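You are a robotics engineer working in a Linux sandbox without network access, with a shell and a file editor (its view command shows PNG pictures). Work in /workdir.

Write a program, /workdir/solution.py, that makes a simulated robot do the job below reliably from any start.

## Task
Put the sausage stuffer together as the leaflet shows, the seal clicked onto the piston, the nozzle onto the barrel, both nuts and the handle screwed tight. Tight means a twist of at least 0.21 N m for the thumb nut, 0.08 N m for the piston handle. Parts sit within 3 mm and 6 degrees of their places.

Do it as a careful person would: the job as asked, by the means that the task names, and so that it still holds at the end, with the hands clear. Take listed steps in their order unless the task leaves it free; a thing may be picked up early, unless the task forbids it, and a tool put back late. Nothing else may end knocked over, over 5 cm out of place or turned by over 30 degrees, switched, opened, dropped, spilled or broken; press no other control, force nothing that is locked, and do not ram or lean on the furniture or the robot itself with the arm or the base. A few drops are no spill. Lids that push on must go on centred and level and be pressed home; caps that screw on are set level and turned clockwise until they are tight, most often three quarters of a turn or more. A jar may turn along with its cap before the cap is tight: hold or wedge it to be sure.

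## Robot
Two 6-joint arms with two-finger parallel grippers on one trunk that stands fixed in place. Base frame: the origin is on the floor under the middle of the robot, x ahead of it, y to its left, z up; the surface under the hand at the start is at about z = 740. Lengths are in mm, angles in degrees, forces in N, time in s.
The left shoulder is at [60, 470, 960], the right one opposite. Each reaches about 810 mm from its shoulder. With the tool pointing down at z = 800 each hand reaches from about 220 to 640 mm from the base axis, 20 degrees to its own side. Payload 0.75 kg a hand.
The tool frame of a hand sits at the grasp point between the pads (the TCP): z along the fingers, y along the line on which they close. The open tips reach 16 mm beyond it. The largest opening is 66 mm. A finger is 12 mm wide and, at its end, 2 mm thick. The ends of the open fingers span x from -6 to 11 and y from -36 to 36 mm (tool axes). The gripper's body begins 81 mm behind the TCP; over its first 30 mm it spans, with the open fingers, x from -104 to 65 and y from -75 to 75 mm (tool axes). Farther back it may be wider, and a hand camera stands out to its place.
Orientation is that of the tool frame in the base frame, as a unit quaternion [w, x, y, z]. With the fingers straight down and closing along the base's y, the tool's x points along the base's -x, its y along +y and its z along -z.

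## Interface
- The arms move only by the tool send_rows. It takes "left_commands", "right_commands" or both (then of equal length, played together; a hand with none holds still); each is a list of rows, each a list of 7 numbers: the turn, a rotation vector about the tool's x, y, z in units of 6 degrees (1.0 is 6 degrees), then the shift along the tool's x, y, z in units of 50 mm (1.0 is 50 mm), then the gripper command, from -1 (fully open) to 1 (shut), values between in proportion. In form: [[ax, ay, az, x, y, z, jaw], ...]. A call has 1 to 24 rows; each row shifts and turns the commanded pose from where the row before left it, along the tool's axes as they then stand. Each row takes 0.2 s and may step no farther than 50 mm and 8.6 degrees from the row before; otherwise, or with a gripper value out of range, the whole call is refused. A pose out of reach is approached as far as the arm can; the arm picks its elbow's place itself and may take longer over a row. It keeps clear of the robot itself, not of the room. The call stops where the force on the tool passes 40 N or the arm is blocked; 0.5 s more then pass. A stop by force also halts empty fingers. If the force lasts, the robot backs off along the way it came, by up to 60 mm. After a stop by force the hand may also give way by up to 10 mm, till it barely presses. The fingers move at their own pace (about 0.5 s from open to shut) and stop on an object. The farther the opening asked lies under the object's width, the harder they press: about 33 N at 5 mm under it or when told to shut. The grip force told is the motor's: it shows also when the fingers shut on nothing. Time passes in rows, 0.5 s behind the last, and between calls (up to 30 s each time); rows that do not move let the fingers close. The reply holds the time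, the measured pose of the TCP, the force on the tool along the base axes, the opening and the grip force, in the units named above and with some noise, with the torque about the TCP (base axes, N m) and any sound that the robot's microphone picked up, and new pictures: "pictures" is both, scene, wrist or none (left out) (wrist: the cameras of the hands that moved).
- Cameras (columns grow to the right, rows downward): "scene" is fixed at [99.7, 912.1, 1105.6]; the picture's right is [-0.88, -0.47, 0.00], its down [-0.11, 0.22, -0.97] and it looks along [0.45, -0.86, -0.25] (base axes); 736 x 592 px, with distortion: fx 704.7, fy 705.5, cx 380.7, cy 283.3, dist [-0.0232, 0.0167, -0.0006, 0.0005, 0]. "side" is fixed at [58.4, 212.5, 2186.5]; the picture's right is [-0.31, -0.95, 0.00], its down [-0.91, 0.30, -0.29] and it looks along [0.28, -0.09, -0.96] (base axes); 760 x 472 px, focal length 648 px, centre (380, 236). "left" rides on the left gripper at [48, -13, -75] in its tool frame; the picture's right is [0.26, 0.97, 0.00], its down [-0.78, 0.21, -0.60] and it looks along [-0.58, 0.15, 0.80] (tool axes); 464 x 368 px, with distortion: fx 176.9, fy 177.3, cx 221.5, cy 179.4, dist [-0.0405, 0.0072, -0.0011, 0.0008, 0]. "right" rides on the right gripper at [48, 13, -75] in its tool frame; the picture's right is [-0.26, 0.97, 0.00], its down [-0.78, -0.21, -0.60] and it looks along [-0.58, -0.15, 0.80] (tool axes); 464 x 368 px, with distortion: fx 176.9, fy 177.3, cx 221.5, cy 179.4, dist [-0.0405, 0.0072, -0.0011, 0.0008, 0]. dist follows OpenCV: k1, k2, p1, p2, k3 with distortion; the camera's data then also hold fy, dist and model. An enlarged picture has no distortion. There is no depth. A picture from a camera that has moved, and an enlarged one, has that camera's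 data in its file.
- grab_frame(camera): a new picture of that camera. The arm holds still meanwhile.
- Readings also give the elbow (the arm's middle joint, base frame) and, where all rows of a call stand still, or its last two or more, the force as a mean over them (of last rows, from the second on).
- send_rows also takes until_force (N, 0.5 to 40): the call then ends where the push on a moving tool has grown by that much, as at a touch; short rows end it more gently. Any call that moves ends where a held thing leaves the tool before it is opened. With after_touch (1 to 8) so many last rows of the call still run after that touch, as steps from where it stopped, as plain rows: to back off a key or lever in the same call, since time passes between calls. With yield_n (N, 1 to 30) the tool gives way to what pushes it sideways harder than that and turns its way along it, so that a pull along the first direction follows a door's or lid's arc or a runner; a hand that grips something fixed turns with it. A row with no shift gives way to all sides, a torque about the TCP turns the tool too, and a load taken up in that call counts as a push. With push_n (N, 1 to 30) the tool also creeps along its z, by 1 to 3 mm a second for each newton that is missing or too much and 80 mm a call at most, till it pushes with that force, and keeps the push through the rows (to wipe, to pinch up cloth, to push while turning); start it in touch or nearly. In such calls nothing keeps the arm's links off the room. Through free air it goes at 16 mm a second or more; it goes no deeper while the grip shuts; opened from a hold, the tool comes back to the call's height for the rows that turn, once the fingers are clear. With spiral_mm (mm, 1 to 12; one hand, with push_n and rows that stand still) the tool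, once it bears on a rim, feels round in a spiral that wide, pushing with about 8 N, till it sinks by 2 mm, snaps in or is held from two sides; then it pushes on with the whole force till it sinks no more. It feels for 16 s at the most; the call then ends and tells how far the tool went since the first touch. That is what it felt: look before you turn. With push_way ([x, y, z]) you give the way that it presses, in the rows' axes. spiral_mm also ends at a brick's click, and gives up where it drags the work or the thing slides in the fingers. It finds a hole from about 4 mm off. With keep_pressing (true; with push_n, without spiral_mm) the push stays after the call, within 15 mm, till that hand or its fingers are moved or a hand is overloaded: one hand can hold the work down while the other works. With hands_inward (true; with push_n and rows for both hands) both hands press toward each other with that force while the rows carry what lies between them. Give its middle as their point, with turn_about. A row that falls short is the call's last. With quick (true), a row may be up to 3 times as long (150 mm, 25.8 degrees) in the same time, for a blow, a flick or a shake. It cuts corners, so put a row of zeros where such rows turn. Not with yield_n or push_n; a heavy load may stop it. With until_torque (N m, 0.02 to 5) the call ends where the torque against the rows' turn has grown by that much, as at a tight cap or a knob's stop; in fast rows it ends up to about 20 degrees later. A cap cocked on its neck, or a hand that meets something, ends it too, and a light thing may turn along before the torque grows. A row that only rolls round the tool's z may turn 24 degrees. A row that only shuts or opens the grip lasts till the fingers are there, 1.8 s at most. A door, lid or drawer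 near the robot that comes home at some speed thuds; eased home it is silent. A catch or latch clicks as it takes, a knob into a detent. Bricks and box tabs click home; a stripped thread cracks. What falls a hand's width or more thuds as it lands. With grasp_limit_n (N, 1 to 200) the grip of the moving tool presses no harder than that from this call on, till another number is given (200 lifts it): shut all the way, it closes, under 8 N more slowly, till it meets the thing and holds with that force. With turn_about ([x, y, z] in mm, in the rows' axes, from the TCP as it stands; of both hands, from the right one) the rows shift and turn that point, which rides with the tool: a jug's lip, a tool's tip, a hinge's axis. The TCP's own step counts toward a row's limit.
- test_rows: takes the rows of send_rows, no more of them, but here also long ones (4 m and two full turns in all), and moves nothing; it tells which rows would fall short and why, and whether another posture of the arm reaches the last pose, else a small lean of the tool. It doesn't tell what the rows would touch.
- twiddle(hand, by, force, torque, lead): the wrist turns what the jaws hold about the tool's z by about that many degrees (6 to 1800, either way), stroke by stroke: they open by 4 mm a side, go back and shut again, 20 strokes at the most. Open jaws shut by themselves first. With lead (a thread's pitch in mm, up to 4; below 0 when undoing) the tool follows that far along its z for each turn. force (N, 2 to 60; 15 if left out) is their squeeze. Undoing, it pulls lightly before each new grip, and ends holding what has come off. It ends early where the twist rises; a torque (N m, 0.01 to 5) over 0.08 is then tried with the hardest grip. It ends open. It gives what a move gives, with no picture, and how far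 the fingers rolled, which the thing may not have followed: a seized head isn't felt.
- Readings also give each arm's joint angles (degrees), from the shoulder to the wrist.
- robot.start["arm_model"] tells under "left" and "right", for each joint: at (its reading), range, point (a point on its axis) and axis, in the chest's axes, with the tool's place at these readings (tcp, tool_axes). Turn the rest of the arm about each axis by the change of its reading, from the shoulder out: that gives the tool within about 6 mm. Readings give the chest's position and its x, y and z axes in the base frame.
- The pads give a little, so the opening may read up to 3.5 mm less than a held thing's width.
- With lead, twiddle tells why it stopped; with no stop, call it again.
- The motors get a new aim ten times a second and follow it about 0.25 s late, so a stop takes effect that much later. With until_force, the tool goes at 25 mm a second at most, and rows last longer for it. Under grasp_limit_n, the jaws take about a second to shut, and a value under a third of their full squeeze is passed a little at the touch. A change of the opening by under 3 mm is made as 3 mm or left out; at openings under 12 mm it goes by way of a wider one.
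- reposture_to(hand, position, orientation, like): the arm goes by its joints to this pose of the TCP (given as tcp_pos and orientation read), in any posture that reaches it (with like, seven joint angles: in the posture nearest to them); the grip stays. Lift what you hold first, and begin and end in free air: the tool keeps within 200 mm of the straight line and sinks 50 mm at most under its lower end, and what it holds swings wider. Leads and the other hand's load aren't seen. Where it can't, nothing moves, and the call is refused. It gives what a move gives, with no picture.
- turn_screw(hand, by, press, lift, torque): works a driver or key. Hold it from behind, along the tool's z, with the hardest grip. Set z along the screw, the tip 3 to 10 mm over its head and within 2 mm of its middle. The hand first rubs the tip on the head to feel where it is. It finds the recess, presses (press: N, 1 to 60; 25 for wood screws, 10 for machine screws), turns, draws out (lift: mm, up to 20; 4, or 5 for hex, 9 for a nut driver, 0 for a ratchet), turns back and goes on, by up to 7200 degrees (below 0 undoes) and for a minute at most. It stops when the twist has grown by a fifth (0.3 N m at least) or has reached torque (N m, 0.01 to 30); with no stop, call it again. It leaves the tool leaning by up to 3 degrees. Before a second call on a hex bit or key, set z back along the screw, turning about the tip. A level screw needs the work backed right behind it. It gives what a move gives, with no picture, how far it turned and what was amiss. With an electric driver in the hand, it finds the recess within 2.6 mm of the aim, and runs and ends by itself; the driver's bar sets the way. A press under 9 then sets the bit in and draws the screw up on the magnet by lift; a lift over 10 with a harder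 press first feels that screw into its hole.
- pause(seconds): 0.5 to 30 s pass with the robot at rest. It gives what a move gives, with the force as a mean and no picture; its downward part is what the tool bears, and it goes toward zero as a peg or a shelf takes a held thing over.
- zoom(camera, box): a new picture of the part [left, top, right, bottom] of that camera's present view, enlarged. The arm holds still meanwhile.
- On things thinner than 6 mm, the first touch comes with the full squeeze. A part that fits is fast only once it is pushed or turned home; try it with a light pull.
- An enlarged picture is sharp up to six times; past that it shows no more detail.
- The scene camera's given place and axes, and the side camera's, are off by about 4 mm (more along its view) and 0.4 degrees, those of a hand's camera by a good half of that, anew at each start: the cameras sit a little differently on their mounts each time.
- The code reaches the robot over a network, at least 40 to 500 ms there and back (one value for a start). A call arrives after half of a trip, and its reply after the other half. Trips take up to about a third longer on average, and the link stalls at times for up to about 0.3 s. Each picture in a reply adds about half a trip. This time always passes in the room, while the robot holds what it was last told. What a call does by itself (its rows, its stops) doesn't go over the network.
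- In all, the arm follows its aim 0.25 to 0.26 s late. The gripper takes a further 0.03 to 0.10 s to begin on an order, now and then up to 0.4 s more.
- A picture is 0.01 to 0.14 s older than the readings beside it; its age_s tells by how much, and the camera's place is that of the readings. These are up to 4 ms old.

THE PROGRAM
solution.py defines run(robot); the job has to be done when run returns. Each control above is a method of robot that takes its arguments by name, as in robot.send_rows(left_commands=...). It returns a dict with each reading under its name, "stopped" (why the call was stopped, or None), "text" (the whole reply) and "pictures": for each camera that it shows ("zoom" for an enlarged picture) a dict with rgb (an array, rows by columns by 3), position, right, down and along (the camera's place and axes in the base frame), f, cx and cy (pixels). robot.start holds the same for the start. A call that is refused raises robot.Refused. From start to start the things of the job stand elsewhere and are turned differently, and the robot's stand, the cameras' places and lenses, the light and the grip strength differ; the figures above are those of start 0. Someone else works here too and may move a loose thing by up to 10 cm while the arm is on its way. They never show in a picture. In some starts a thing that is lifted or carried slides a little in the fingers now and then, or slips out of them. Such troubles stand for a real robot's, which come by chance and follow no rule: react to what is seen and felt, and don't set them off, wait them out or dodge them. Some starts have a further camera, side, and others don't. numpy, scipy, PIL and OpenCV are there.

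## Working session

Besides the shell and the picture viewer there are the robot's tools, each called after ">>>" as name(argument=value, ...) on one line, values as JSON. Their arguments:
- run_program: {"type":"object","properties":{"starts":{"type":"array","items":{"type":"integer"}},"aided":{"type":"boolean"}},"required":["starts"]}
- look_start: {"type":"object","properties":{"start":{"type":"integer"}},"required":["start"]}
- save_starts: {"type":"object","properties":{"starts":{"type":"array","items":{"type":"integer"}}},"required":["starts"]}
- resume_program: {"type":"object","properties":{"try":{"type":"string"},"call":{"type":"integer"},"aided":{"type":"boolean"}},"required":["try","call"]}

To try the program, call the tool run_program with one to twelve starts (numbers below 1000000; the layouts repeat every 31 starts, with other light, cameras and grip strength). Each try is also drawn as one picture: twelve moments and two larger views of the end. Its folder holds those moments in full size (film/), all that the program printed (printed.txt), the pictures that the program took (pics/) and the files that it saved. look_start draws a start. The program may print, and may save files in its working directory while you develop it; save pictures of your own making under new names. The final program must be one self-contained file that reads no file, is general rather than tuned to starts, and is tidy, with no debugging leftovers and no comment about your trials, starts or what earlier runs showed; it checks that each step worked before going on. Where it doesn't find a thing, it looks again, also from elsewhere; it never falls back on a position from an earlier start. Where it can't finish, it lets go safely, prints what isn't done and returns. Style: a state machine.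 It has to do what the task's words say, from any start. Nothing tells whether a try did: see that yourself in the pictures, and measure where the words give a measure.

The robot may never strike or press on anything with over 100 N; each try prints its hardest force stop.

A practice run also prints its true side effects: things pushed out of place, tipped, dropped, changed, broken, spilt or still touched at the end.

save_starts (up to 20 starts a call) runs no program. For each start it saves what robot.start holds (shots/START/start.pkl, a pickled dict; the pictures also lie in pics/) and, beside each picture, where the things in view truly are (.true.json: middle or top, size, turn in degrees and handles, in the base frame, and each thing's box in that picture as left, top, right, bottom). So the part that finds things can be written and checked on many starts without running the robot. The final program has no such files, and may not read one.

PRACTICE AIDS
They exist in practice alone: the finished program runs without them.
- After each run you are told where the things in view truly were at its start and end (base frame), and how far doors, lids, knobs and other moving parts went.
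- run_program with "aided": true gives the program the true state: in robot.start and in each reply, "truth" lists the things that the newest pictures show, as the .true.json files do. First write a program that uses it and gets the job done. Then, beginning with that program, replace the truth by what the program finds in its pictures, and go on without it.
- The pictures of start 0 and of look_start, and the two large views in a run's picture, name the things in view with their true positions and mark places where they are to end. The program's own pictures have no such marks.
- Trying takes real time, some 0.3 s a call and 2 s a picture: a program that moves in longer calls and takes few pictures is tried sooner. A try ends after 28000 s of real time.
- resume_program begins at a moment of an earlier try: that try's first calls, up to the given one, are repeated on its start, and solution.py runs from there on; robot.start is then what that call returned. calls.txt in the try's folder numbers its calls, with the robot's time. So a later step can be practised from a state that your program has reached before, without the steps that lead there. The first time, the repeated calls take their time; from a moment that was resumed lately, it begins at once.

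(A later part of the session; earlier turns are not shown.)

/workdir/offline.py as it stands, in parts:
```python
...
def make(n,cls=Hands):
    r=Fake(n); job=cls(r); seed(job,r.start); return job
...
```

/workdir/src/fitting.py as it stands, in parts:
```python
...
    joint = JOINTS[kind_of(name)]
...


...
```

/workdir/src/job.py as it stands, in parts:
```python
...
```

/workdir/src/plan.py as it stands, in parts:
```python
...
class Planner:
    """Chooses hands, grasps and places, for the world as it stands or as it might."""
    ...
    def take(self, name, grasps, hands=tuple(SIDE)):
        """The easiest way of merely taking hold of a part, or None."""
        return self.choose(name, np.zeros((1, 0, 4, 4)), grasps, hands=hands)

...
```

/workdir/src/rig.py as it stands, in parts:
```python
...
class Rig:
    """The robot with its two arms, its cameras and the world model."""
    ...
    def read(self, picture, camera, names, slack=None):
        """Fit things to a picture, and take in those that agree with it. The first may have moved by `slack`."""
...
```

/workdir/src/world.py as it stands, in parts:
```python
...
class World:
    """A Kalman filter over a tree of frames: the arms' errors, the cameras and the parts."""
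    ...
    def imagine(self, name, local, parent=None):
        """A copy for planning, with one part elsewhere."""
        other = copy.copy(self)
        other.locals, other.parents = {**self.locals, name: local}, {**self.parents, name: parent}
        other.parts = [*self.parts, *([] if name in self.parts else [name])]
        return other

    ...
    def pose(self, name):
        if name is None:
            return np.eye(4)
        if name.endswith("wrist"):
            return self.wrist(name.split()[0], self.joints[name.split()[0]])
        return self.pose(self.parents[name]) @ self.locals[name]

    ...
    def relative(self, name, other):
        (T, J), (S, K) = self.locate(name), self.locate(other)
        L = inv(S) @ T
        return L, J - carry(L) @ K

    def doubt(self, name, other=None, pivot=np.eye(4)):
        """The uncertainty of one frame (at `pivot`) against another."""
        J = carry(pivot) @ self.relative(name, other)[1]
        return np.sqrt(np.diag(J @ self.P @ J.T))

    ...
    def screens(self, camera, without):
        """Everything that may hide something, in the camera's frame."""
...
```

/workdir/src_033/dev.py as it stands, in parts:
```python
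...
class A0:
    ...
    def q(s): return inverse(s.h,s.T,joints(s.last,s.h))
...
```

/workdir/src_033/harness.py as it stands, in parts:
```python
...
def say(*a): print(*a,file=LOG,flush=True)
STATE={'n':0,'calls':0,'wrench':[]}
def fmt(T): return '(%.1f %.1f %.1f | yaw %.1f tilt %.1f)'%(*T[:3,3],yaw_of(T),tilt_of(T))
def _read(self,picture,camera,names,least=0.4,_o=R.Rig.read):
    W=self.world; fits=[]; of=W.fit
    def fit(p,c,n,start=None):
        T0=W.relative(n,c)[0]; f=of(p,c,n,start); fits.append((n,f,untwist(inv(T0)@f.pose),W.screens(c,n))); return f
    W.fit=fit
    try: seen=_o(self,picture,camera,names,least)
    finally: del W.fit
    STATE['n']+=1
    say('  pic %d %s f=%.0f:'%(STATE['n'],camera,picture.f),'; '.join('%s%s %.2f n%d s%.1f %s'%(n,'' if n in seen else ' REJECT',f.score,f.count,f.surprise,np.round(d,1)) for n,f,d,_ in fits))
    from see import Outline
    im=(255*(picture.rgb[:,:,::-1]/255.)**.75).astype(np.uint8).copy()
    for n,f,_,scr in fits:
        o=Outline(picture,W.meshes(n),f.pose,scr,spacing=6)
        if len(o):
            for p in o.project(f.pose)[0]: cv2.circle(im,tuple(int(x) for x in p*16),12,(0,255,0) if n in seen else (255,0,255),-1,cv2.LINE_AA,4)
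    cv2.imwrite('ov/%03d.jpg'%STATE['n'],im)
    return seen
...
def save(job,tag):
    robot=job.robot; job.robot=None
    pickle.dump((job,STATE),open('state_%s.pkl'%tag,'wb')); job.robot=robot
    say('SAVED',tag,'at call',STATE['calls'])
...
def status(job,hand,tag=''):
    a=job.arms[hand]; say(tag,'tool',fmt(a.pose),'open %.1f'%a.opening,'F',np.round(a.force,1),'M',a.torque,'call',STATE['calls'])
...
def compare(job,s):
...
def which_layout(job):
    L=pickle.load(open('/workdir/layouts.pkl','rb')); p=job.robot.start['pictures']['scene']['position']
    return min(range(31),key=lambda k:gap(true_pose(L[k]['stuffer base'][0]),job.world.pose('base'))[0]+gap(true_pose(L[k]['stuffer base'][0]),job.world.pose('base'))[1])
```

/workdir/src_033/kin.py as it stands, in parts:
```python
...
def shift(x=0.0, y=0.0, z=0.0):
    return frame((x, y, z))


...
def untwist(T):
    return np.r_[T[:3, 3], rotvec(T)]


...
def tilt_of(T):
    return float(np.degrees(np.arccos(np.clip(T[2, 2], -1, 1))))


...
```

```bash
                    G = outline.project(T)[2]
                    H, noise = G.T @ G, world.expect(name, camera + " camera")[2]
                    P = P - P @ J.T @ np.linalg.inv(np.eye(6) + H @ (J @ P @ J.T + noise)) @ H @ J @ P
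                    cost -= 3.0 * (name in unseen) * min(len(outline) / 30, 1)
        return cost + np.einsum("ij,jk,ik->", watch, P, watch)

'''+s[b:]
s=s.replace('''        self.lenses = {}
''','''        self.lenses, self.snaps = {}, 0
''').replace('''            arm.note(self.reply)
''','''            arm.note(self.reply)
        self.snaps += any("heard" in line and "snap" in line for line in self.reply["text"].splitlines())
''')
open('src/rig.py','w').write(s)

# find
s=open('src/find.py').read()
s=s.replace('HIGH_SLANTS = ((75, 5), (65, 5), (55, 10), (45, 20))','HIGH_SLANTS = ((90, -28), (78, -15), (63, 0), (48, 15))')
s=s.replace('''class Finder(Rig):''','''def facing(picture, group, T, screens):
    """The turn about its axis at which a nearly symmetric part agrees best with a picture; None if in doubt."""
    turns, evidence = np.arange(-9, 351, 2.0).reshape(-1, 10), []
    for near in turns:
        middle = T @ rz(near.mean())
        outline = Outline(picture, group, middle, screens)
        evidence += list((outline.scores(middle, T @ np.array([rz(a) for a in near]), 1) - 0.5) * len(outline))
    turns, evidence = turns.ravel(), np.array(evidence)
    best = turns[evidence.argmax()]
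    return best if evidence.max() > evidence[abs(wrap(turns - best)) > 25].max() + 12 else None


class Finder(Rig):''')
a=s.index('    def examine')
s=s[:a]+'''    def examine(self, camera, name, guesses, step):
        """Look closely at a place, and take the part in if one of the guessed poses there is borne out."""
        world, kind, eye = self.world, kind_of(name), camera + " camera"
        box = self.frame_box(camera, np.concatenate([apply(T, PART_POINTS[kind]) for _, T in guesses]), 10)
        if box is None:
            return
        picture, options = self.zoom(camera, box), []
        for rest, T in guesses:
            for slack, share in ((LEVEL, 1), (LEANING, 0.88))[:1 if kind in ("base", "tray") else 2]:
                fit = self.try_pose(picture, camera, name, rest, T, step, slack)
                if fit.score > SURE and fit.count > 40 and kind in ("base", "barrel"):
                    group = [(MESH[kind_of(part)], local) for part, local in world.group(name)]
                    angle = facing(picture, group, fit.pose, [])
                    if angle is None:
                        continue
                    T = T @ rz(angle + untwist(inv(world.relative(name, eye)[0]) @ fit.pose)[5])
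                    fit = self.try_pose(picture, camera, name, rest, T, step, slack)
                framed = ~np.isnan(lens_pixels(self.lenses[camera], apply(fit.pose, PART_POINTS[kind]))[:, 0])
                if fit.score > SURE and fit.count > 40 and framed.mean() > 0.85:
                    options.append((share * fit.score * fit.count ** 0.35, fit, T, rest, slack))
        if options:
            _, fit, T, rest, slack = max(options, key=lambda option: option[0])
            self.suppose(name, rest, T, slack)
            world.accept(eye, name, fit)
        else:
            world.forget(name)

    def scan(self, camera, names, area, points, any_way_up):
        """Look for parts in an area with a camera from where it is; `points` have to be in the picture."""
        world, box = self.world, self.frame_box(camera, points, 12)
        if box is None:
            return
        picture = self.zoom(camera, box)
        for name in names:
            mesh, rests = MESH[kind_of(name)], RESTS[kind_of(name)][:None if any_way_up or name == "nozzle" else 1]
            found, step = sweep(world, picture.without(world.screens(camera + " camera", name)), camera, name, area, rests)
            for _ in range(2):
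                found = [option for option in found if option[0] > 0.3]
                if not found or name in world.parts:
                    break
                middles = np.array([apply(T, mesh.middle) for _, _, T in found])
                here = np.linalg.norm(middles - middles[0], axis=1) < 10 + min(mesh.radius / 3, 20)
                guesses = {}
                for (score, rest, T), near in zip(found, here):
                    if near and score > 0.75 * found[0][0]:
                        guesses.setdefault(id(rest), (rest, T))
                self.examine(camera, name, list(guesses.values()), step)
                found = [option for option, near in zip(found, here) if not near]

    def overview(self, points, weights=None, earlier=(), hands=tuple(SIDE)):
        """Bring a free hand's camera high up to a new place from which it sees most of the points.
        Returns the hand, or None."""
        def missed():
            distance = np.linalg.norm(points - self.world.pose(hand + " camera")[:3, 3], axis=1)
            return 1 - np.average(self.visible(hand, points) * np.minimum(1, (380 / distance) ** 0.5), weights=weights)

        options = []
        for hand in [hand for hand in hands if not self.arms[hand].holding]:
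            poses = [T for T in viewpoints(hand, points.mean(0), (300, 390, 480), HIGH_SLANTS)
                     if T[2, 3] > TABLE + 235 and all(gap(T, old)[0] > 90 for old in earlier)]
            options += self.rate_views(hand, poses, missed, 40)
        for _, hand, T in sorted(options, key=lambda option: option[0])[:6]:
            try:
                self.park(OTHER[hand])
                self.arms[hand].travel(T)
                return hand
            except NoWay:
                continue
        return None

    def find(self, names, area, views=3, any_way_up=False, hands=tuple(SIDE)):
        """Look for parts in an area from several sides. Returns whether all are known now."""
        earlier, margin = [], min(max(MESH[kind_of(name)].radius for name in names) * 0.7, 150)
        points = cover(area, margin if kind_of(names[0]) in ("base", "tray") else 20)
        weights = np.ones(len(points))
        for _ in range(views):
            missing = [name for name in names if name not in self.world.parts]
            if missing:
                camera = self.overview(points, weights, earlier, hands) or "scene"
                earlier += [self.arms[camera].pose] if camera in SIDE else []
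                self.scan(camera, missing, area, points, any_way_up)
                weights *= np.where(self.visible(camera, points), 0.3, 1)
        return all(name in self.world.parts for name in names)
'''
s=s.replace('''    def try_pose(self, picture, camera, name, rest, T, step, slack):
        """Fit a part to a picture, about where a sweep has seen it."""
        world, middle = self.world, MESH[kind_of(name)].middle
        world.put(name, T, (0.01, 0.01, 0.01, 0.01, 0.01, 12 if kind_of(name) in ("nut", "piston") else 0.01))
        world.loosen(name, slack, inv(rest.pose))
''','''    def suppose(self, name, rest, T, slack):
        self.world.put(name, T, (0.01, 0.01, 0.01, 0.01, 0.01, 12 if kind_of(name) in ("nut", "piston") else 0.01))
        self.world.loosen(name, slack, inv(rest.pose))

    def try_pose(self, picture, camera, name, rest, T, step, slack):
        """Fit a part to a picture, about where a sweep has seen it."""
        world, middle = self.world, MESH[kind_of(name)].middle
        self.suppose(name, rest, T, slack)
''')
s=s.replace('''def sweep(''','''def cover(area, margin):
    """Points just over the table in and round an area."""
    return np.pad(lattice(area[0] - margin, area[1] + margin, 40), ((0, 0), (0, 1)), constant_values=TABLE + 10)


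def sweep(''')
open('src/find.py','w').write(s)
E
cat > src/hands.py <<'E'
from find import *

# ---------------------------------------------------- taking and letting go

# How a part may have moved unseen: on the table, and between the pads (a little, and at the most).
SHOVED = (8, 8, 0.3, 0.3, 0.3, 8)
CREPT, SLID = (0.8, 0.2, 0.8, 0.7, 2, 0.7), (5, 0.5, 5, 3, 12, 3)
HARDEST, DRAG_FORCE = 200, 13.0


class Hands(Finder):
    """Taking, carrying and putting down."""

    def holder(self, name):
        return next((hand for hand, arm in self.arms.items() if arm.holding == name), None)

    def free_hands(self):
        return [hand for hand, arm in self.arms.items() if not arm.holding and not arm.busy]

    def go_near(self, hand, goals, opening=None):
        """Travel to the first of some poses that is in reach and clear, or else to the last."""
        arm, room = self.arms[hand], Room(self.world, hand, other_arm=False)
        for T in goals[:-1]:
            q = self.world.postures(hand, T)
            if strain(q) < 12 and room.clearance(q, opening or arm.opening, arm.load, T=T) > 6:
                return self.go(hand, T, opening)
        return self.go(hand, goals[-1], opening)

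    def withdraw(self, hand, distance=50.0, up=False):
        """Move straight out of a tight place by the clearest way: along the fingers if need be, or upwards."""
        arm, room, options = self.arms[hand], Room(self.world, hand), []
        back, inward = -arm.pose[:3, 2], heading(bearing(shoulder(hand) - arm.pose[:3, 3]))
        ways = [UP, UP + back, back] if up else [back, UP + back, UP]
        for k, way in enumerate([*ways, UP + 0.4 * inward, UP + inward]):
            try:
                path = arm.line(frame(distance * unit(way)) @ arm.pose, 10)
            except NoWay:
                continue
            options.append((k - sum(min(room.clearance(q, arm.opening, arm.load), 3) for q in path), k, path))
        if not options or not arm.follow(min(options)[2]):
            raise Trouble(f"the {hand} hand can't draw back")

    def reach_for(self, name, move):
        """Close the fingers on a part, with looks at it on the way."""
        world, hand, grasp, arm = self.world, move.hand, move.grasp, self.arms[move.hand]

        def tool(back):
            return world.pose(name) @ grasp.pose @ shift(z=-back)

        def watch(slack):
            if not self.look(hand, [name], slack=slack):
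                raise Trouble(f"the {name} is not where it was")

        if OTHER[hand] in self.free_hands():
            self.park(OTHER[hand])
        self.go_near(hand, [tool(110), tool(80), tool(BACK_OFF)], grasp.opening)
        watch(SHOVED)
        if not Planner(world).take(name, [grasp], [hand]):
            raise NoWay(f"the {name} can't be taken as planned")
        self.go(hand, tool(BACK_OFF))
        watch(SHOVED)
        arm.glide(tool(28))
        arm.settle(tool(28), 1.5)
        watch(None)
        arm.glide(tool(0), 7)
        arm.settle(tool(0), 0.8)
        arm.grip(HARDEST)
        if abs(arm.opening - grasp.width + 1) > 4 or arm.opening < grasp.width / 2:
            arm.jaws(grasp.opening)
            raise Trouble(f"the fingers did not close on the {name}")

    def take(self, name, move):
        """Pick a part up."""
        world, hand, arm = self.world, move.hand, self.arms[move.hand]
        self.reach_for(name, move)
        held = world.relative(name, hand)[0]
        world.put(name, shift(y=-(held @ move.grasp.pose)[1, 3]) @ held, EXACT, hand)
        world.loosen(name, (1.2, 0.8, 1.2, 3, 3, 3), world.pivot(name))
        arm.holding, arm.held_width = name, arm.opening
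        self.withdraw(hand, 40, up=True)
        self.check_load(hand)

    def check_load(self, hand):
        """See how the held part sits in the fingers now."""
        world, name = self.world, self.arms[hand].holding
        world.loosen(name, CREPT, world.pivot(name))
        if not self.look(hand, [name], slack=SLID):
            world.loosen(name, SLID, world.pivot(name))
            if not self.measure(name, hand, np.eye(4), (1.5, 1.5, 1.5, 9, 9, 9), free=self.free_hands(), slack=SLID):
                raise Trouble(f"the {name} can't be seen in the hand")

    def let_go(self, hand, parent, widest=22.0):
        """Open the fingers as far as there is room for; the part now rests on `parent`."""
        arm = self.arms[hand]
        name, arm.holding = arm.holding, None
        self.world.attach(name, parent)
        room = Room(self.world, hand, table_weight=0)
        widths = [min(arm.opening + more, WIDEST) for more in (8, 12, 17, 22) if more <= widest]
        arm.jaws(max(widths, key=lambda width: room.clearance(arm.q, width) + 0.05 * width))

    def put_down(self, hand, spot):
        """Set the held part down at a pose on the table or a tray."""
        world, arm, name = self.world, self.arms[hand], self.arms[hand].holding

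        def tool(rise):
            return shift(z=rise) @ spot @ inv(world.relative(name, hand)[0])

        self.go(hand, tool(30))
        self.check_load(hand)
        arm.glide(tool(6))
        arm.settle(tool(5), 1.5)
        arm.push(tool(-2), -2 * UP)
        arm.push(arm.pose)
        self.let_go(hand, None)
        self.withdraw(hand)
        world.put(name, spot, EXACT)
        world.loosen(name, (3, 3, 0.3, 0.5, 0.5, 5), world.pivot(name))
        if not self.look(hand, [name], slack=SHOVED):
            raise Trouble(f"the {name} did not stay where it was put")

    def put_away(self, hand):
        """Set the held part down at any free place, if it can be, at one that it can be fitted from."""
        name, planner = self.arms[hand].holding, Planner(self.world)
        spots = planner.spots(name, any_way_up=True)
        extra = np.minimum(planner.prospects(name, spots)[0], 10) + 5 * np.array([rank(T) for T in spots])
        extra += np.linalg.norm(spots[:, :3, 3] - self.arms[hand].pose[:3, 3], axis=1) / 200
        way = planner.onward(hand, np.stack([shift(z=30) @ spots, spots], 1), extra=extra)
        if way is None:
            raise NoWay(f"there is no place to put the {name} down")
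        self.put_down(hand, way[-1])

    def relay(self, name, move):
        self.take(name, move)
        self.put_down(move.hand, move.way[-1])

    def drag(self, drag):
        """Draw the base along by one of its posts."""
        world, hand, arm = self.world, drag.move.hand, self.arms[drag.move.hand]
        planned, post = world.pose("base"), shift(y=drag.post)
        self.reach_for("base", drag.move)
        start, held = world.pose("base"), inv(world.pose("base")) @ arm.pose
        way = start @ inv(planned) @ drag.move.way
        direction = unit((way[-1] @ post - start @ post)[:3, 3])
        path = []
        for a, b in zip([start, *way], way):
            path += [arm.solve(blend(a, b, s) @ held, path[-1] if path else None) for s in (0.5, 1)]
        arm.follow(path[:1] * 3 + path, [min(0.3 * k, 1) * DRAG_FORCE * direction for k in range(1, len(path) + 4)])
        arm.push(arm.pose)
        reached = arm.pose @ inv(held)
        middle = apply(reached, post[:3, 3])
        world.put("base", shift(middle[0], middle[1], TABLE) @ rz(yaw_of(reached)) @ inv(post), EXACT)
        world.loosen("base", (3, 3, 0.2, 0.2, 0.2, 3 + len(way)), post)
        arm.jaws(drag.move.grasp.opening)
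        self.look("scene", ["base"])
        self.withdraw(hand)
        if not self.measure("base", hand, np.eye(4), (1.5, 1.5, 1.5, 1, 1, 0.7), free=[hand]):
            raise Trouble("the base is not where it was drawn to")
E
cat > src/fitting.py <<'E'
from hands import *

# ------------------------------------------------------ fitting and screwing

Screw = namedtuple("Screw", "grip period rise opening press snug tight")
# The TCP's height over the thread's mouth, the turn between two grips, how far the fingers rise to turn back,
# their opening, the push (N), the growth in twist that ends a stroke, and the twist to read when tight (N m).
SCREWS = {"nut": Screw(22, 60, 0, 44, 0, 0.15, 0.45), "handle": Screw(24, 180, 26, 46, 10, 0.1, 0.27)}
PITCH, WRIST_RANGE, TURNING_GRIP = 1.25, 158.0, 15


def misfit(world, name):
    """How far a part is from its nearest seat: in mm, and in degrees about the axes that matter."""
    joint = JOINTS[kind_of(name)]
    T = world.relative(name, joint.target)[0]
    error = min((untwist(inv(seat) @ T) for seat in joint.seats), key=np.linalg.norm)
    return np.linalg.norm(error[:3]), np.linalg.norm(error[3:][np.array(joint.precision[3:]) < 90])


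class Insertion:
    """A held part on its way into a seat. Heights are distances out of the seat."""

    def __init__(self, hands, hand, seat):
        self.hands, self.world, self.hand, self.arm, self.seat = hands, hands.world, hand, hands.arms[hand], seat
        self.name = self.arm.holding
        self.joint = JOINTS[kind_of(self.name)]

    def place(self, height):
        return self.world.pose(self.joint.target) @ frame(height * self.joint.out) @ self.seat

    def tool(self, height, spin=0.0):
        return self.place(height) @ rz(spin) @ inv(self.world.relative(self.name, self.hand)[0])

    @property
    def height(self):
        return (self.world.relative(self.name, self.joint.target)[0] - self.seat)[:3, 3] @ self.joint.out

    @property
    def inward(self):
        return -self.world.pose(self.joint.target)[:3, :3] @ self.joint.out

    def arrive(self):
        """Carry the part to just outside its seat, and make sure on the way that the target is still there."""
        hands, hover = self.hands, self.joint.entry + HOVER
        hands.go_near(self.hand, [shift(z=rise) @ self.tool(hover) for rise in (110, 70, 35, 0)])
        hands.check_load(self.hand)
        if not hands.measure(self.joint.target, self.hand, np.eye(4), (4, 4, 4, 9, 9, 99), free=hands.free_hands()):
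            raise Trouble(f"the {self.joint.target} is not where it was")
        hands.go(self.hand, self.tool(hover))
        hands.check_load(self.hand)

    def measure(self, height, precision):
        self.world.loosen(self.name, 0.4 * np.array(CREPT), self.world.pivot(self.name))
        near = ball(self.place(height)[:3, 3], self.joint.span)
        if not self.hands.measure(self.name, self.joint.target, np.eye(4), precision, near, self.hands.free_hands()):
            raise Trouble(f"the {self.name} and the {self.joint.target} can't be seen together")

    def line_up(self, gate, precision=None):
        """Bring the part, by sight, exactly before the place where it meets its target."""
        for gap_left in (10, 5):
            self.arm.glide(self.tool(gate + gap_left))
            self.measure(gate, precision or self.joint.precision)
        self.arm.settle(self.tool(gate + 3), 0.6, self.world.relative(self.name, self.hand)[0][:3, 3], self.inward)

    def push(self, height, force=0.0, down=0.0):
        return self.arm.push(self.tool(height), force * self.inward - down * UP, step=5)

    def enter(self, gate, precision=None):
        """Line the part up and slip it past the place where it may hang."""
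        for attempt in range(4):
            self.line_up(gate, precision)
            self.push(gate - 6, 2)
            if self.height > gate - 3:
                self.push(gate - 6, 6)
            if self.height > gate - 3 and attempt:
                way = self.arm.pose[:3, :3].T @ self.inward
                self.arm.play([self.arm.aim], push_n=6, spiral_mm=3, push_way=[float(x) for x in way])
            if self.height <= gate - 3:
                self.hands.check_load(self.hand)
                if self.height <= gate - 2:
                    return
            self.arm.push(self.tool(gate + 6))
            self.hands.check_load(self.hand)
        raise Trouble(f"the {self.name} won't go onto the {self.joint.target}")

    def sink(self, force):
        """Lower the part onto its seat, and see that it is there."""
        for harder in (1, 2.5):
            self.push(-1, harder * force)
            self.hands.check_load(self.hand)
            if self.height < 2.5:
                self.arm.push(self.arm.pose)
                return
        self.arm.push(self.tool(self.joint.entry + 6))
        raise Trouble(f"the {self.name} stops short of its seat")

    def start_thread(self):
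        """Set a threaded part on its stud and give it the first turn, about the stud's axis."""
        self.line_up(self.joint.entry)
        self.push(self.joint.entry - 2, 3)
        angle, path = 0, [self.arm.q]
        while angle < 280 and -SIDE[self.hand] * path[-1][5] < WRIST_RANGE - 14:
            angle += 7
            path.append(self.arm.solve(self.tool(self.joint.entry - 2, -angle), path[-1]))
        self.arm.follow(path, [3 * self.inward] * len(path))
        self.arm.push(self.arm.pose)


class Screwing:
    """Turns a nut or the handle that sits on its stud down until it is tight."""

    def __init__(self, hands, hand, name):
        self.hands, self.world, self.hand, self.arm, self.name = hands, hands.world, hand, hands.arms[hand], name
        self.joint, self.screw = JOINTS[kind_of(name)], SCREWS[kind_of(name)]
        self.seat = min((seat[:3, 3] for seat in self.joint.seats),
                        key=lambda p: np.linalg.norm(p - self.world.locals[name][:3, 3]))

    @property
    def height(self):
        return self.world.locals[self.name][2, 3] - self.seat[2]

    @property
    def wound(self):
        """The wrist's angle, growing clockwise."""
        return -SIDE[self.hand] * self.arm.q[5]

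    def upright(self, rise=0.0):
        """The tool as it is turned now, but squarely over the part."""
        T = self.world.pose(self.name)
        return frame(T[:3, 3] + (self.screw.grip + rise) * UP, swing(self.arm.pose[:3, 2], -UP) @ self.arm.pose[:3, :3])

    def advance(self, angle):
        """Take in that the part has been turned on by an angle."""
        height = max(self.height - angle * PITCH / 360, -0.5)
        T = frame(self.seat + height * UP) @ rz(yaw_of(self.world.locals[self.name]) - angle)
        self.world.put(self.name, T, (0.6, 0.6, 0.8, 1.2, 1.2, 6), self.joint.target)

    def look(self):
        near = ball(apply(self.world.pose(self.name), (0, 0, 8)), self.joint.span)
        if not self.hands.measure(self.name, self.joint.target, np.eye(4), (0.6, 0.6, 0.7, 9, 9, 3), near,
                                  self.hands.free_hands()):
            raise Trouble(f"the {self.name} is not on its stud")

    def regrip(self, start, force):
        """Turn the open hand back to about the wrist's angle `start` and grip the part squarely."""
        arm, screw = self.arm, self.screw
        if screw.rise:
            arm.glide(self.upright(screw.rise))
        square = yaw_of(self.upright()) - yaw_of(self.world.pose(self.name) @ GRASPS[kind_of(self.name)][0].pose)
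        arm.roll(start - self.wound + (square - start + self.wound) % screw.period)
        self.look()
        square = yaw_of(self.upright()) - yaw_of(self.world.pose(self.name) @ GRASPS[kind_of(self.name)][0].pose)
        goal = self.upright() @ rz((square + screw.period / 2) % screw.period - screw.period / 2)
        arm.glide(goal)
        arm.settle(goal, 1.0, loose=UP)
        arm.grip(force)
        if abs(arm.opening - GRASPS[kind_of(self.name)][0].width) > 5:
            arm.jaws(screw.opening)
            raise Trouble(f"the fingers did not close on the {self.name}")

    def stroke(self, turning, press):
        """Press, turn by the given function, and let go. Returns what the function does."""
        arm, before = self.arm, self.wound
        if press:
            arm.push(arm.pose, -press * UP)
        result = turning()
        angle = self.wound - before
        arm.push(arm.pose)
        arm.jaws(self.screw.opening)
        self.advance(angle)
        return result

    def run_down(self):
        """Turn the part lightly until it bears on its seat."""
        jams, low = 0, 0
        for _ in range(int(3600 / max(self.screw.period, 250 - 70 * bool(self.screw.rise))) + 4):
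            self.regrip(-WRIST_RANGE, TURNING_GRIP)
            press = max(self.screw.press * (self.height < 2), 3 * (self.height > self.joint.entry - 2))
            low += self.height < 0.3
            free = self.stroke(lambda: self.arm.roll(WRIST_RANGE - self.wound, until_torque=self.screw.snug), press)
            jams += not free
            if (not free and self.height < 1.5) or low > 3:
                return
            if jams > 4:
                break
        raise Trouble(f"the {self.name} does not run down its thread")

    def wrench(self):
        """Turn in small steps until the twist that is read says tight."""
        twists = [0.0]
        while len(twists) < 25 and min(twists[-2:]) < self.screw.tight:
            self.arm.roll(2.5 if twists[-1] > 0.6 * self.screw.tight else 6)
            twists.append(self.arm.torque[2])
        return min(twists[-2:]) >= self.screw.tight

    def tighten(self):
        for _ in range(3):
            self.regrip(-120, HARDEST)
            if self.stroke(self.wrench, 2 * self.screw.press):
                self.hands.withdraw(self.hand)
                self.look()
                return
        raise Trouble(f"the {self.name} does not get tight")
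E
cat > src/job.py <<'E'
from fitting import *

# ------------------------------------------------------- the state machine

STATE_OF = {"barrel": "BARREL", "nozzle": "NOZZLE", "seal": "SEAL", "piston": "PISTON", "bridge": "BRIDGE",
            NUTS[0]: "NUT", NUTS[1]: "NUT", "handle": "HANDLE"}
BESIDE = {"left": ("barrel", "nozzle", NUTS[0]), "right": ("piston", "bridge", "seal", "handle", NUTS[1])}
MIDDLE = region((440, 0), (130, 230))
WHOLE_TABLE = [region((420, y), (220, 170)) for y in (0, 300, -300, 520, -520)]
MOST_TROUBLES, MOST_DRAGS = 16, 9


class OutOfReach(NoWay):
    """A part can't be brought to its seat with the base where it is."""


class Job(Hands):
    """Each state does one step, checks it, and returns the next state."""

    def __init__(self, robot):
        super().__init__(robot)
        self.done, self.troubles, self.drags = set(), Counter(), 0
        self.states = {"SURVEY": self.survey, "BASE": self.site_base, "BARREL": self.fit_barrel,
                       "NOZZLE": self.fit_nozzle, "SEAL": self.fit_seal, "PISTON": self.fit_piston,
                       "BRIDGE": self.fit_bridge, "NUT": self.fit_screw, "HANDLE": self.fit_screw,
                       "CHECK": self.check, "RECOVER": self.recover, "GIVE UP": self.give_up}

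    def run(self):
        state = "SURVEY"
        while state != "END":
            print(state)
            try:
                state = self.states[state]()
            except Exception as trouble:
                print("trouble:", trouble)
                state = self.after_trouble(state, trouble)
        print("not done: " + ", ".join(self.todo) if self.todo else "the stuffer is together")

    def after_trouble(self, state, trouble):
        self.troubles[state] += 1
        if state == "GIVE UP":
            return "END"
        if self.troubles[state] > 6 or sum(self.troubles.values()) > MOST_TROUBLES:
            return "GIVE UP"
        return "BASE" if isinstance(trouble, OutOfReach) and state != "BASE" else "RECOVER"

    @property
    def todo(self):
        return [name for name in LOOSE_PARTS if name not in self.done]

    def next_step(self, finished=None):
        if finished:
            self.done.add(finished)
        return STATE_OF[self.todo[0]] if self.todo else "CHECK"

    # Finding things

    def search(self, names, areas, any_way_up=False):
        """Look in the given areas first, then all over the table."""
        for area, views in [(area, 3) for area in areas] + [(area, 2) for area in WHOLE_TABLE]:
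            if self.find(names, area, views, any_way_up):
                return
            any_way_up = True
        raise Trouble("not found: " + ", ".join(name for name in names if name not in self.world.parts))

    def calibrate(self, hand):
        """Learn an arm's errors from the base and from its own fingers."""
        points, earlier = ball(self.world.pose("base")[:3, 3] + 50 * UP, 110), []
        self.look(hand, [hand])
        while len(earlier) < 4 and self.overview(points, None, earlier, [hand]):
            if self.look(hand, ["base"]):
                return
            earlier.append(self.arms[hand].pose)
        self.world.forget("base")
        raise Trouble(f"the {hand} camera doesn't see the base")

    def survey(self):
        world = self.world
        for arm in self.arms.values():
            arm.glide(shift(z=max(TABLE + 300 - arm.pose[2, 3], 1)) @ arm.pose, 30)
        for hand in sorted(SIDE, key=lambda hand: -SIDE[hand] * self.arms[hand].pose[1, 3]):
            self.park(hand)
        if "base" not in world.parts:
            self.scan("scene", ["base"], MIDDLE, cover(MIDDLE, 110), False)
            self.search(["base"], [MIDDLE])
        for hand, side in SIDE.items():
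            self.calibrate(hand)
            tray = hand + " tray"
            if not self.find([tray], region(world.pose("base")[:2, 3] + (-35, 340 * side), (100, 85)), 4):
                raise Trouble(f"the {tray} is not found")
            self.find(BESIDE[hand], region(world.pose(tray)[:2, 3] - (10, 45 * side), (190, 205)))
        self.search(LOOSE_PARTS, [region(world.pose("base")[:2, 3], (200, 220))])
        return "BASE"

    # Placing the base

    def site_base(self):
        for hand, arm in self.arms.items():
            if arm.holding:
                self.put_away(hand)
        _, goal, drag = Siting(self.world).plan() if self.drags < MOST_DRAGS else (None, None, None)
        if drag is None:
            return self.next_step()
        self.drags += 1
        for name in drag.blockers[:1]:
            swept = self.world
            for k, T in enumerate([*drag.move.way[::3], drag.move.way[-1], goal]):
                swept = swept.imagine(f"{k} base", T)
            moves = Planner(self.world.imagine("base", goal)).moves(name, 3, Planner(self.world), Planner(swept).spots(name))
            if not moves:
                raise NoWay(f"the {name} can't be moved out of the base's way")
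            self.relay(name, moves[0])
        if not drag.blockers:
            self.drag(drag)
        return "BASE"

    # Fitting the parts

    def bring(self, name):
        """Fetch a part, by way of other places if need be, and hold it before its seat."""
        world, joint = self.world, JOINTS[kind_of(name)]
        for hand, arm in self.arms.items():
            if arm.holding and (arm.holding != name or self.troubles[STATE_OF[name]] % 2 == 0):
                self.put_away(hand)
        for _ in range(8):
            hand = self.holder(name)
            if hand:
                planner = Planner(world)
                ways = planner.ways_in(name)
                wound = -SIDE[hand] * world.postures(hand, ways[:, -1] @ inv(world.locals[name]))[:, 5]
                way = planner.onward(hand, ways, joint.mating, np.nan_to_num(wound + 160) / 25 * (kind_of(name) in SCREWS))
                if way is not None:
                    insertion = Insertion(self, hand, inv(world.pose(joint.target)) @ way[-1])
                    insertion.arrive()
                    return insertion
                self.put_away(hand)
            moves = Planner(world).moves(name)
            if not moves:
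                raise OutOfReach(f"the {name} can't be brought to its place")
            try:
                (self.take if len(moves) == 1 else self.relay)(name, moves[0])
            except NoWay as trouble:
                print("planning again:", trouble)
        raise Trouble(f"the {name} could not be fetched")

    def is_seated(self, name):
        """See whether a part sits in its place."""
        world, joint = self.world, JOINTS[kind_of(name)]
        world.loosen(name, (1.5, 1.5, 2, 1, 1, 2))
        needed = np.maximum(joint.precision, (0.7, 0.7, 0.8, 1, 1, 1))
        seen = self.measure(name, joint.target, np.eye(4), needed, free=self.free_hands())
        distance, angle = misfit(world, name)
        return seen and distance < 2.5 and angle < 4

    def leave(self, insertion, distance=50.0):
        """Let go of a fitted part and check it."""
        name = insertion.name
        self.let_go(insertion.hand, insertion.joint.target)
        self.withdraw(insertion.hand, distance)
        if not self.is_seated(name):
            self.world.attach(name, None)
            raise Trouble(f"the {name} is not in its seat")
        return self.next_step(name)

    def fit_barrel(self):
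        insertion = self.bring("barrel")
        insertion.enter(insertion.joint.entry)
        insertion.sink(3)
        return self.leave(insertion)

    def fit_nozzle(self):
        insertion = self.bring("nozzle")
        insertion.enter(insertion.joint.entry)
        snaps = self.snaps
        for down in (0.2, 0.5):
            for force in (5, 10, 13, 16, 19, 22, 25):
                if self.snaps > snaps or insertion.height < -4 or not insertion.push(0, force, down * force):
                    break
            insertion.arm.push(insertion.arm.pose)
            self.world.loosen("base", (2, 2, 0.05, 0.05, 0.05, 1))
            self.check_load(insertion.hand)
            insertion.measure(0, (0.7, 0.7, 0.7, 99, 1, 1))
            if self.snaps > snaps:
                return self.leave(insertion)
        insertion.arm.push(insertion.tool(insertion.joint.entry + 10))
        raise Trouble("the nozzle does not click on")

    def fit_seal(self):
        world = self.world
        if not is_mounted(world, "seal"):
            insertion = self.bring("seal")
            insertion.line_up(insertion.joint.entry)
            insertion.arm.glide(insertion.tool(22), 10)
            self.check_load(insertion.hand)
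            insertion.line_up(3, (0.4, 0.4, 0.5, 0.7, 0.7, 99))
            insertion.push(0)
            self.let_go(insertion.hand, "piston", 8)
            insertion.arm.glide(shift(z=15) @ insertion.arm.pose)
            self.withdraw(insertion.hand)
            world.put("seal", shift(z=FLANGE + 1.5) @ rz(yaw_of(world.locals["seal"])), (1.5, 1.5, 4, 4, 4, 1), "piston")
        for _ in range(3):
            if self.press_seal():
                return self.next_step("seal")
        raise Trouble("the seal does not click on")

    def see_seal(self):
        """Check that the seal lies round the piston's head. Returns its height there."""
        world = self.world
        world.loosen("piston", (1.5, 1.5, 0.1, 0.1, 0.1, 2))
        world.loosen("seal", (0.5, 0.5, 1.5, 1, 1, 0.1))
        near = ball(apply(world.pose("piston"), (0, 0, HUB_TOP)), 50)
        seen = self.measure("seal", "piston", np.eye(4), (0.4, 0.4, 0.3, 0.7, 0.7, 99), near, self.free_hands())
        if not seen or np.linalg.norm(world.locals["seal"][:2, 3]) > 4:
            world.attach("seal", None)
            raise Trouble("the seal is not on the piston")
        return world.locals["seal"][2, 3]

    def press_seal(self):
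        """Press the seal down with both fingertips. Returns whether it clicked home."""
        world, snaps = self.world, self.snaps
        self.see_seal()
        move = Planner(world).take("seal", [g._replace(cost=RANDOM.uniform(0, 1)) for g in SEAL_PRESSES])
        if move is None:
            raise NoWay("there is no room to press the seal")
        arm = self.arms[move.hand]

        def tool(height):
            seal = shift(z=FLANGE + height - PRESS_GAP) @ rz(yaw_of(world.locals["seal"]))
            return world.pose("piston") @ seal @ move.grasp.pose

        self.park(OTHER[move.hand])
        self.go(move.hand, tool(22) @ shift(z=-BACK_OFF), move.grasp.opening)
        self.look(move.hand, ["piston", "seal"], ball(apply(world.pose("piston"), (0, 0, 40)), 60))
        arm.glide(tool(20))
        self.look(move.hand, ["piston", "seal"], ball(apply(world.pose("piston"), (0, 0, HUB_TOP)), 45))
        arm.settle(tool(14), 1, loose=UP)
        arm.push(tool(6))
        arm.settle(tool(5), 0.8, loose=UP, tries=3)
        for force in (0, 6, 12, 17, 22, 26):
            if self.snaps > snaps or not arm.push(tool(0), -force * UP):
                break
        arm.push(tool(22))
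        self.withdraw(move.hand)
        return self.see_seal() < FLANGE + (1.5 if self.snaps > snaps else 0.4)

    def fit_piston(self):
        insertion = self.bring("piston")
        insertion.enter(insertion.joint.entry)
        insertion.sink(5)
        return self.leave(insertion)

    def fit_bridge(self):
        insertion = self.bring("bridge")
        seat = insertion.seat
        rod = apply(self.world.relative("piston", "base")[0], (0, 0, ROD_TOP))
        insertion.seat = shift(rod[0], rod[1]) @ seat
        insertion.line_up(insertion.joint.entry)
        insertion.enter(rod[2] - POST_SHOULDER)
        insertion.seat = seat
        insertion.enter(STUD_TOP - POST_SHOULDER, (0.35, 0.35, 1, 0.5, 0.5, 0.25))
        insertion.sink(3)
        return self.leave(insertion, 70)

    def fit_screw(self):
        world, name = self.world, self.todo[0]
        screw = SCREWS[kind_of(name)]
        if is_mounted(world, name):
            grips = [g._replace(pose=shift(z=30) @ g.pose) for g in GRASPS[kind_of(name)]]
            move = Planner(world).take(name, grips)
            if move is None:
                raise OutOfReach(f"the {name} can't be reached on its stud")
            self.go(move.hand, world.pose(name) @ move.grasp.pose, screw.opening)
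            screwing = Screwing(self, move.hand, name)
        else:
            insertion = self.bring(name)
            insertion.start_thread()
            self.let_go(insertion.hand, insertion.joint.target)
            insertion.arm.jaws(screw.opening)
            screwing = Screwing(self, insertion.hand, name)
            screwing.advance(0)
        screwing.arm.busy = True
        screwing.run_down()
        screwing.tighten()
        screwing.arm.busy = False
        distance, angle = misfit(world, name)
        if distance > 2.5 or angle > 5:
            raise Trouble(f"the {name} is tight, but not in its place")
        return self.next_step(name)

    def check(self):
        """Look the finished stuffer over, and take the hands away."""
        for name in ("nozzle", "bridge", *NUTS, "handle"):
            if not (self.is_seated(name) or self.is_seated(name)):
                self.done.discard(name)
                raise Trouble(f"the {name} is not in its place any more")
        for hand in SIDE:
            self.park(hand)
        return "END"

    # Troubles

    def clear_hands(self):
        """Open the empty hands, and take both away from the work."""
        for hand, arm in self.arms.items():
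            arm.busy = False
            arm.push(arm.pose)
            if not arm.holding and arm.width < 1:
                arm.jaws(arm.opening + 10)
            if Room(self.world, hand).clearance(arm.q, arm.opening, arm.load) < 15:
                self.withdraw(hand, up=bool(arm.holding))
        for hand in sorted(SIDE, key=lambda hand: -SIDE[hand] * self.arms[hand].pose[1, 3]):
            self.park(hand)

    def review(self, name):
        """Look whether a part is where the model has it, and forget it if it is not."""
        world, earlier = self.world, []
        points = ball(apply(world.pose(name), MESH[kind_of(name)].middle), MESH[kind_of(name)].radius + 20)
        for camera in [*self.free_hands(), "scene", None, None]:
            if camera is None:
                camera = self.overview(points, None, earlier) or "scene"
                earlier += [self.arms[camera].pose] if camera in SIDE else []
            elif self.visible(camera, points).mean() < 0.6:
                continue
            fit = self.look(camera, [name], slack=(2, 2, 2, 2, 2, 20) if world.parents[name] else SHOVED).get(name)
            if fit and fit.score > SURE:
                return
        world.forget(name)

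    def recover(self):
        """Clear the hands, see where everything is, and go on with the first step that is not done."""
        world = self.world
        self.clear_hands()
        if not all(name in world.parents for name in ("base", *TRAYS, *LOOSE_PARTS)):
            return "SURVEY"
        for name in ("base", *self.todo):
            if name in world.parts and not self.holder(name):
                self.review(name)
            if name not in world.parts and world.parents[name] is None:
                self.search([name], [region(world.locals[name][:3, 3], (140, 140))], name != "base")
        return self.next_step() if self.done else "BASE"

    def give_up(self):
        self.clear_hands()
        for hand, arm in self.arms.items():
            if arm.holding:
                self.put_away(hand)
                self.park(hand)
        return "END"


def run(robot):
    Job(robot).run()
E
python3 - <<'E'
def sub(f,a,b):
    s=open('/workdir/src/'+f).read(); assert s.count(a)==1,(f,a,s.count(a)); open('/workdir/src/'+f,'w').write(s.replace(a,b))
sub('arm.py','''        self.width, self.holding, self.held_width = WIDEST, None, 0.0''','''        self.width, self.holding, self.held_width, self.busy = WIDEST, None, 0.0, False''')
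sub('arm.py','''    def roll(self''','''    def grip(self, force):
        self.jaws(0, grasp_limit_n=force)
        self.jaws(0)

    def roll(self''')
sub('plan.py','''    def spots(self, name, count=6000):
        """Free places on the table and the trays for a part, in its first two ways of lying."""''','''    def spots(self, name, count=6000, any_way_up=False):
        """Free places on the table and the trays for a part: upright, or on its side if it is upside down now."""''')
sub('plan.py','''RESTS[kind][:2 if rank(world.pose(name)) == 2 else 1]])''','''RESTS[kind][:2 if any_way_up or rank(world.pose(name)) == 2 else 1]
                          if kind != "nozzle" or tilt_of(rest.pose)])''')
E
cat offline.py | head -40
```

```text
import sys; sys.path.insert(0,'/workdir/src')
import os; os.makedirs('/tmp/off',exist_ok=True); os.chdir('/tmp/off')
from harness import *
L=pickle.load(open('/workdir/layouts.pkl','rb'))
class Fake:
    def __init__(s,n):
        s.start=pickle.load(open(f'/workdir/shots/{n}/start.pkl','rb')); s.start['truth']=[t for ts in L[n].values() for t in ts]
def make(n,cls=Hands):
    r=Fake(n); job=cls(r); seed(job,r.start); return job
if __name__=='__main__':
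    job=make(24); W=job.world; seat=shift(z=PLATE)
    t=time.time(); hand,grasp,way=job.choose('barrel',[[W.pose('base')@shift(z=z)@seat for z in (0,45)]],mating=['base']); print(time.time()-t,hand,fmt(grasp.pose))
    t=time.time(); p=route(Room(W,hand),job.arms[hand].q,inverse(hand,W.pose('barrel')@grasp.pose@shift(z=-45)),26); print(time.time()-t,len(p))
    t=time.time(); watch=W.relative('barrel','base')[1]; print(job.best_view('right',['base'],job.points('base'),watch),time.time()-t)
```

```bash
cd /workdir && python3 - <<'E'
def sub(f,a,b):
    s=open('/workdir/src/'+f).read(); assert s.count(a)==1,(f,a,s.count(a)); open('/workdir/src/'+f,'w').write(s.replace(a,b))
sub('job.py','''        if not all(name in world.parents for name in ("base", *TRAYS, *LOOSE_PARTS)):
''','''        if not self.surveyed:
''')
sub('job.py','''self.done, self.troubles, self.drags = set(), Counter(), 0''','''self.done, self.troubles, self.drags, self.surveyed = set(), Counter(), 0, False''')
sub('job.py','''(200, 220))])
        return "BASE"''','''(200, 220))])
        self.surveyed = True
        return "BASE"''')
sub('job.py','''    def run(self):
        state = "SURVEY"
''','''    def run(self, state="SURVEY"):
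''')
sub('harness.py','from hands import *','from job import *\nimport job as J, traceback')
sub('harness.py','''def _read(self,picture,camera,names,least=0.4,_o=R.Rig.read):
    W=self.world; fits=[]; of=W.fit
    def fit(p,c,n,start=None):
        T0=W.relative(n,c)[0]; f=of(p,c,n,start); fits.append((n,f,untwist(inv(T0)@f.pose),W.screens(c,n))); return f
    W.fit=fit
    try: seen=_o(self,picture,camera,names,least)
    finally: del W.fit
''','''def _read(self,picture,camera,names,slack=None,_o=R.Rig.read):
    W=self.world; fits=[]; of=World.fit
    def fit(w,p,c,n):
        T0=w.relative(n,c)[0]; f=of(w,p,c,n); fits.append((n,f,untwist(inv(T0)@f.pose),w.screens(c,n))); return f
    World.fit=fit
    try: seen=_o(self,picture,camera,names,slack)
    finally: World.fit=of
    fits=[x for x in fits if x[0] not in seen or seen[x[0]] is x[1]]
''')
sub('harness.py',"""'%s%s %.2f n%d s%.1f %s'%(n,'' if n in seen else ' REJECT',f.score,f.count,f.surprise,np.round(d,1))""","""'%s%s %.2f n%d s%.1f w%.0f %s'%(n,'' if n in seen else ' REJECT',f.score,f.count,f.surprise,f.spread,' '.join('%.1f'%x for x in d))""")
open('/workdir/src/harness.py','a').write('''

def _facing(picture,group,T,screens,_o=F.facing):
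    a=_o(picture,group,T,screens); say('  facing',a); return a
F.facing=_facing
def wrap_method(cls,name,before=None,after=None):
    o=getattr(cls,name)
    def w(self,*a,**k):
        if before: before(self,*a,**k)
        r=o(self,*a,**k)
        if after: after(self,r,*a,**k)
        return r
    w.__name__=name; setattr(cls,name,w)
def ins(s,tag): say(' ',tag,s.name,'h %.1f'%s.height,fmt(inv(s.seat)@s.world.relative(s.name,s.joint.target)[0]),'F',np.round(s.arm.force,1),'open %.1f'%s.arm.opening,'call',STATE['calls'])
wrap_method(Insertion,'push',after=lambda s,r,*a,**k: ins(s,'push%s'%(a,)))
wrap_method(Insertion,'line_up',after=lambda s,r,*a,**k: ins(s,'lined up sd%s'%np.round(s.world.doubt(s.name,s.joint.target),1)))
wrap_method(Insertion,'start_thread',after=lambda s,r,*a,**k: ins(s,'started'))
wrap_method(Hands,'reach_for',before=lambda s,n,m: say(' REACH',n,m.hand,'cost %.1f'%m.cost,'lean %.0f'%(180-tilt_of(s.world.pose(n)@m.grasp.pose)),fmt(s.world.pose(n)),'to',fmt(m.way[-1]) if len(m.way) else '','call',STATE['calls']),after=lambda s,r,n,m: status(s,m.hand,'  gripped'))
wrap_method(Hands,'put_down',before=lambda s,h,T: say(' PUT',h,fmt(T)))
wrap_method(Hands,'drag',after=lambda s,r,d: say(' DRAGGED',fmt(s.world.pose('base')),'planned',fmt(d.move.way[-1])))
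wrap_method(Job,'is_seated',after=lambda s,r,n: say(' SEATED',n,r,np.round(misfit(s.world,n),1),fmt(s.world.locals[n])))
wrap_method(Job,'see_seal',after=lambda s,r: say(' SEAL',fmt(s.world.locals['seal'])))
wrap_method(Screwing,'regrip',after=lambda s,r,*a: say('  regrip h %.1f wound %.0f open %.1f'%(s.height,s.wound,s.arm.opening),fmt(s.world.locals[s.name]),'off',np.round(s.arm.pose[:3,3]-s.world.pose(s.name)[:3,3],1),'call',STATE['calls']))
wrap_method(Arm,'roll',after=lambda s,r,a,*x,**k: a>0 and say('   roll %.0f'%a,r,'q5 %.0f'%s.q[5],'M %.2f'%s.torque[2],'F',np.round(s.force,1),'open %.1f'%s.opening))
def _trouble(s,state,t):
    say('TROUBLE',state,repr(t),'call',STATE['calls'])
    if not isinstance(t,Trouble): say(traceback.format_exc())
    else: say('   at',' > '.join(f.name for f in traceback.extract_tb(t.__traceback__) if f.name!='w'))
wrap_method(Job,'after_trouble',before=_trouble)
T0=time.time()
def drive(job,state='SURVEY',stop=(),most=99):
    """Run with a saved state before each step; stop before the given states."""
    plain=job.states
    def hook(k):
        def go():
            job.states=plain; save(job,'%d'%STATE['calls']); job.states=hooked
            say('STATE',k,'clock %.0f real %.0f'%(job.reply['clock'],time.time()-T0))
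            if k in stop or sum(job.troubles.values())>most: return 'END'
            return plain[k]()
        return go
    hooked={k:hook(k) for k in plain}; job.states=hooked
    job.run(state); say('END done',sorted(job.done),'clock %.0f real %.0f'%(job.reply['clock'],time.time()-T0))
''')
E
cat > solution.py <<'E'
import sys; sys.path.insert(0,'/workdir/src')
from harness import *
def run(robot):
    job=Job(robot); drive(job,stop=['BASE'],most=1)
    compare(job,which_layout(job))
E
cd /tmp && python3 -c "
import sys; sys.path.insert(0,'/workdir')
from offline import *
job=make(24,Job); W=job.world
print(Planner(W.imagine('seal',shift(z=9),'piston')).take('seal',SEAL_PRESSES))
"
```

```text
Move(cost=np.float64(0.5625), hand='right', grasp=Grasp(pose=array([[-0.58,  0.5 , -0.64,  7.11],
       [ 0.33,  0.87,  0.37, -4.11],
       [ 0.74,  0.  , -0.67, 32.79],
       [ 0.  ,  0.  ,  0.  ,  1.  ]]), width=64, opening=64, cost=0), way=array([], shape=(0, 4, 4), dtype=float64))
```

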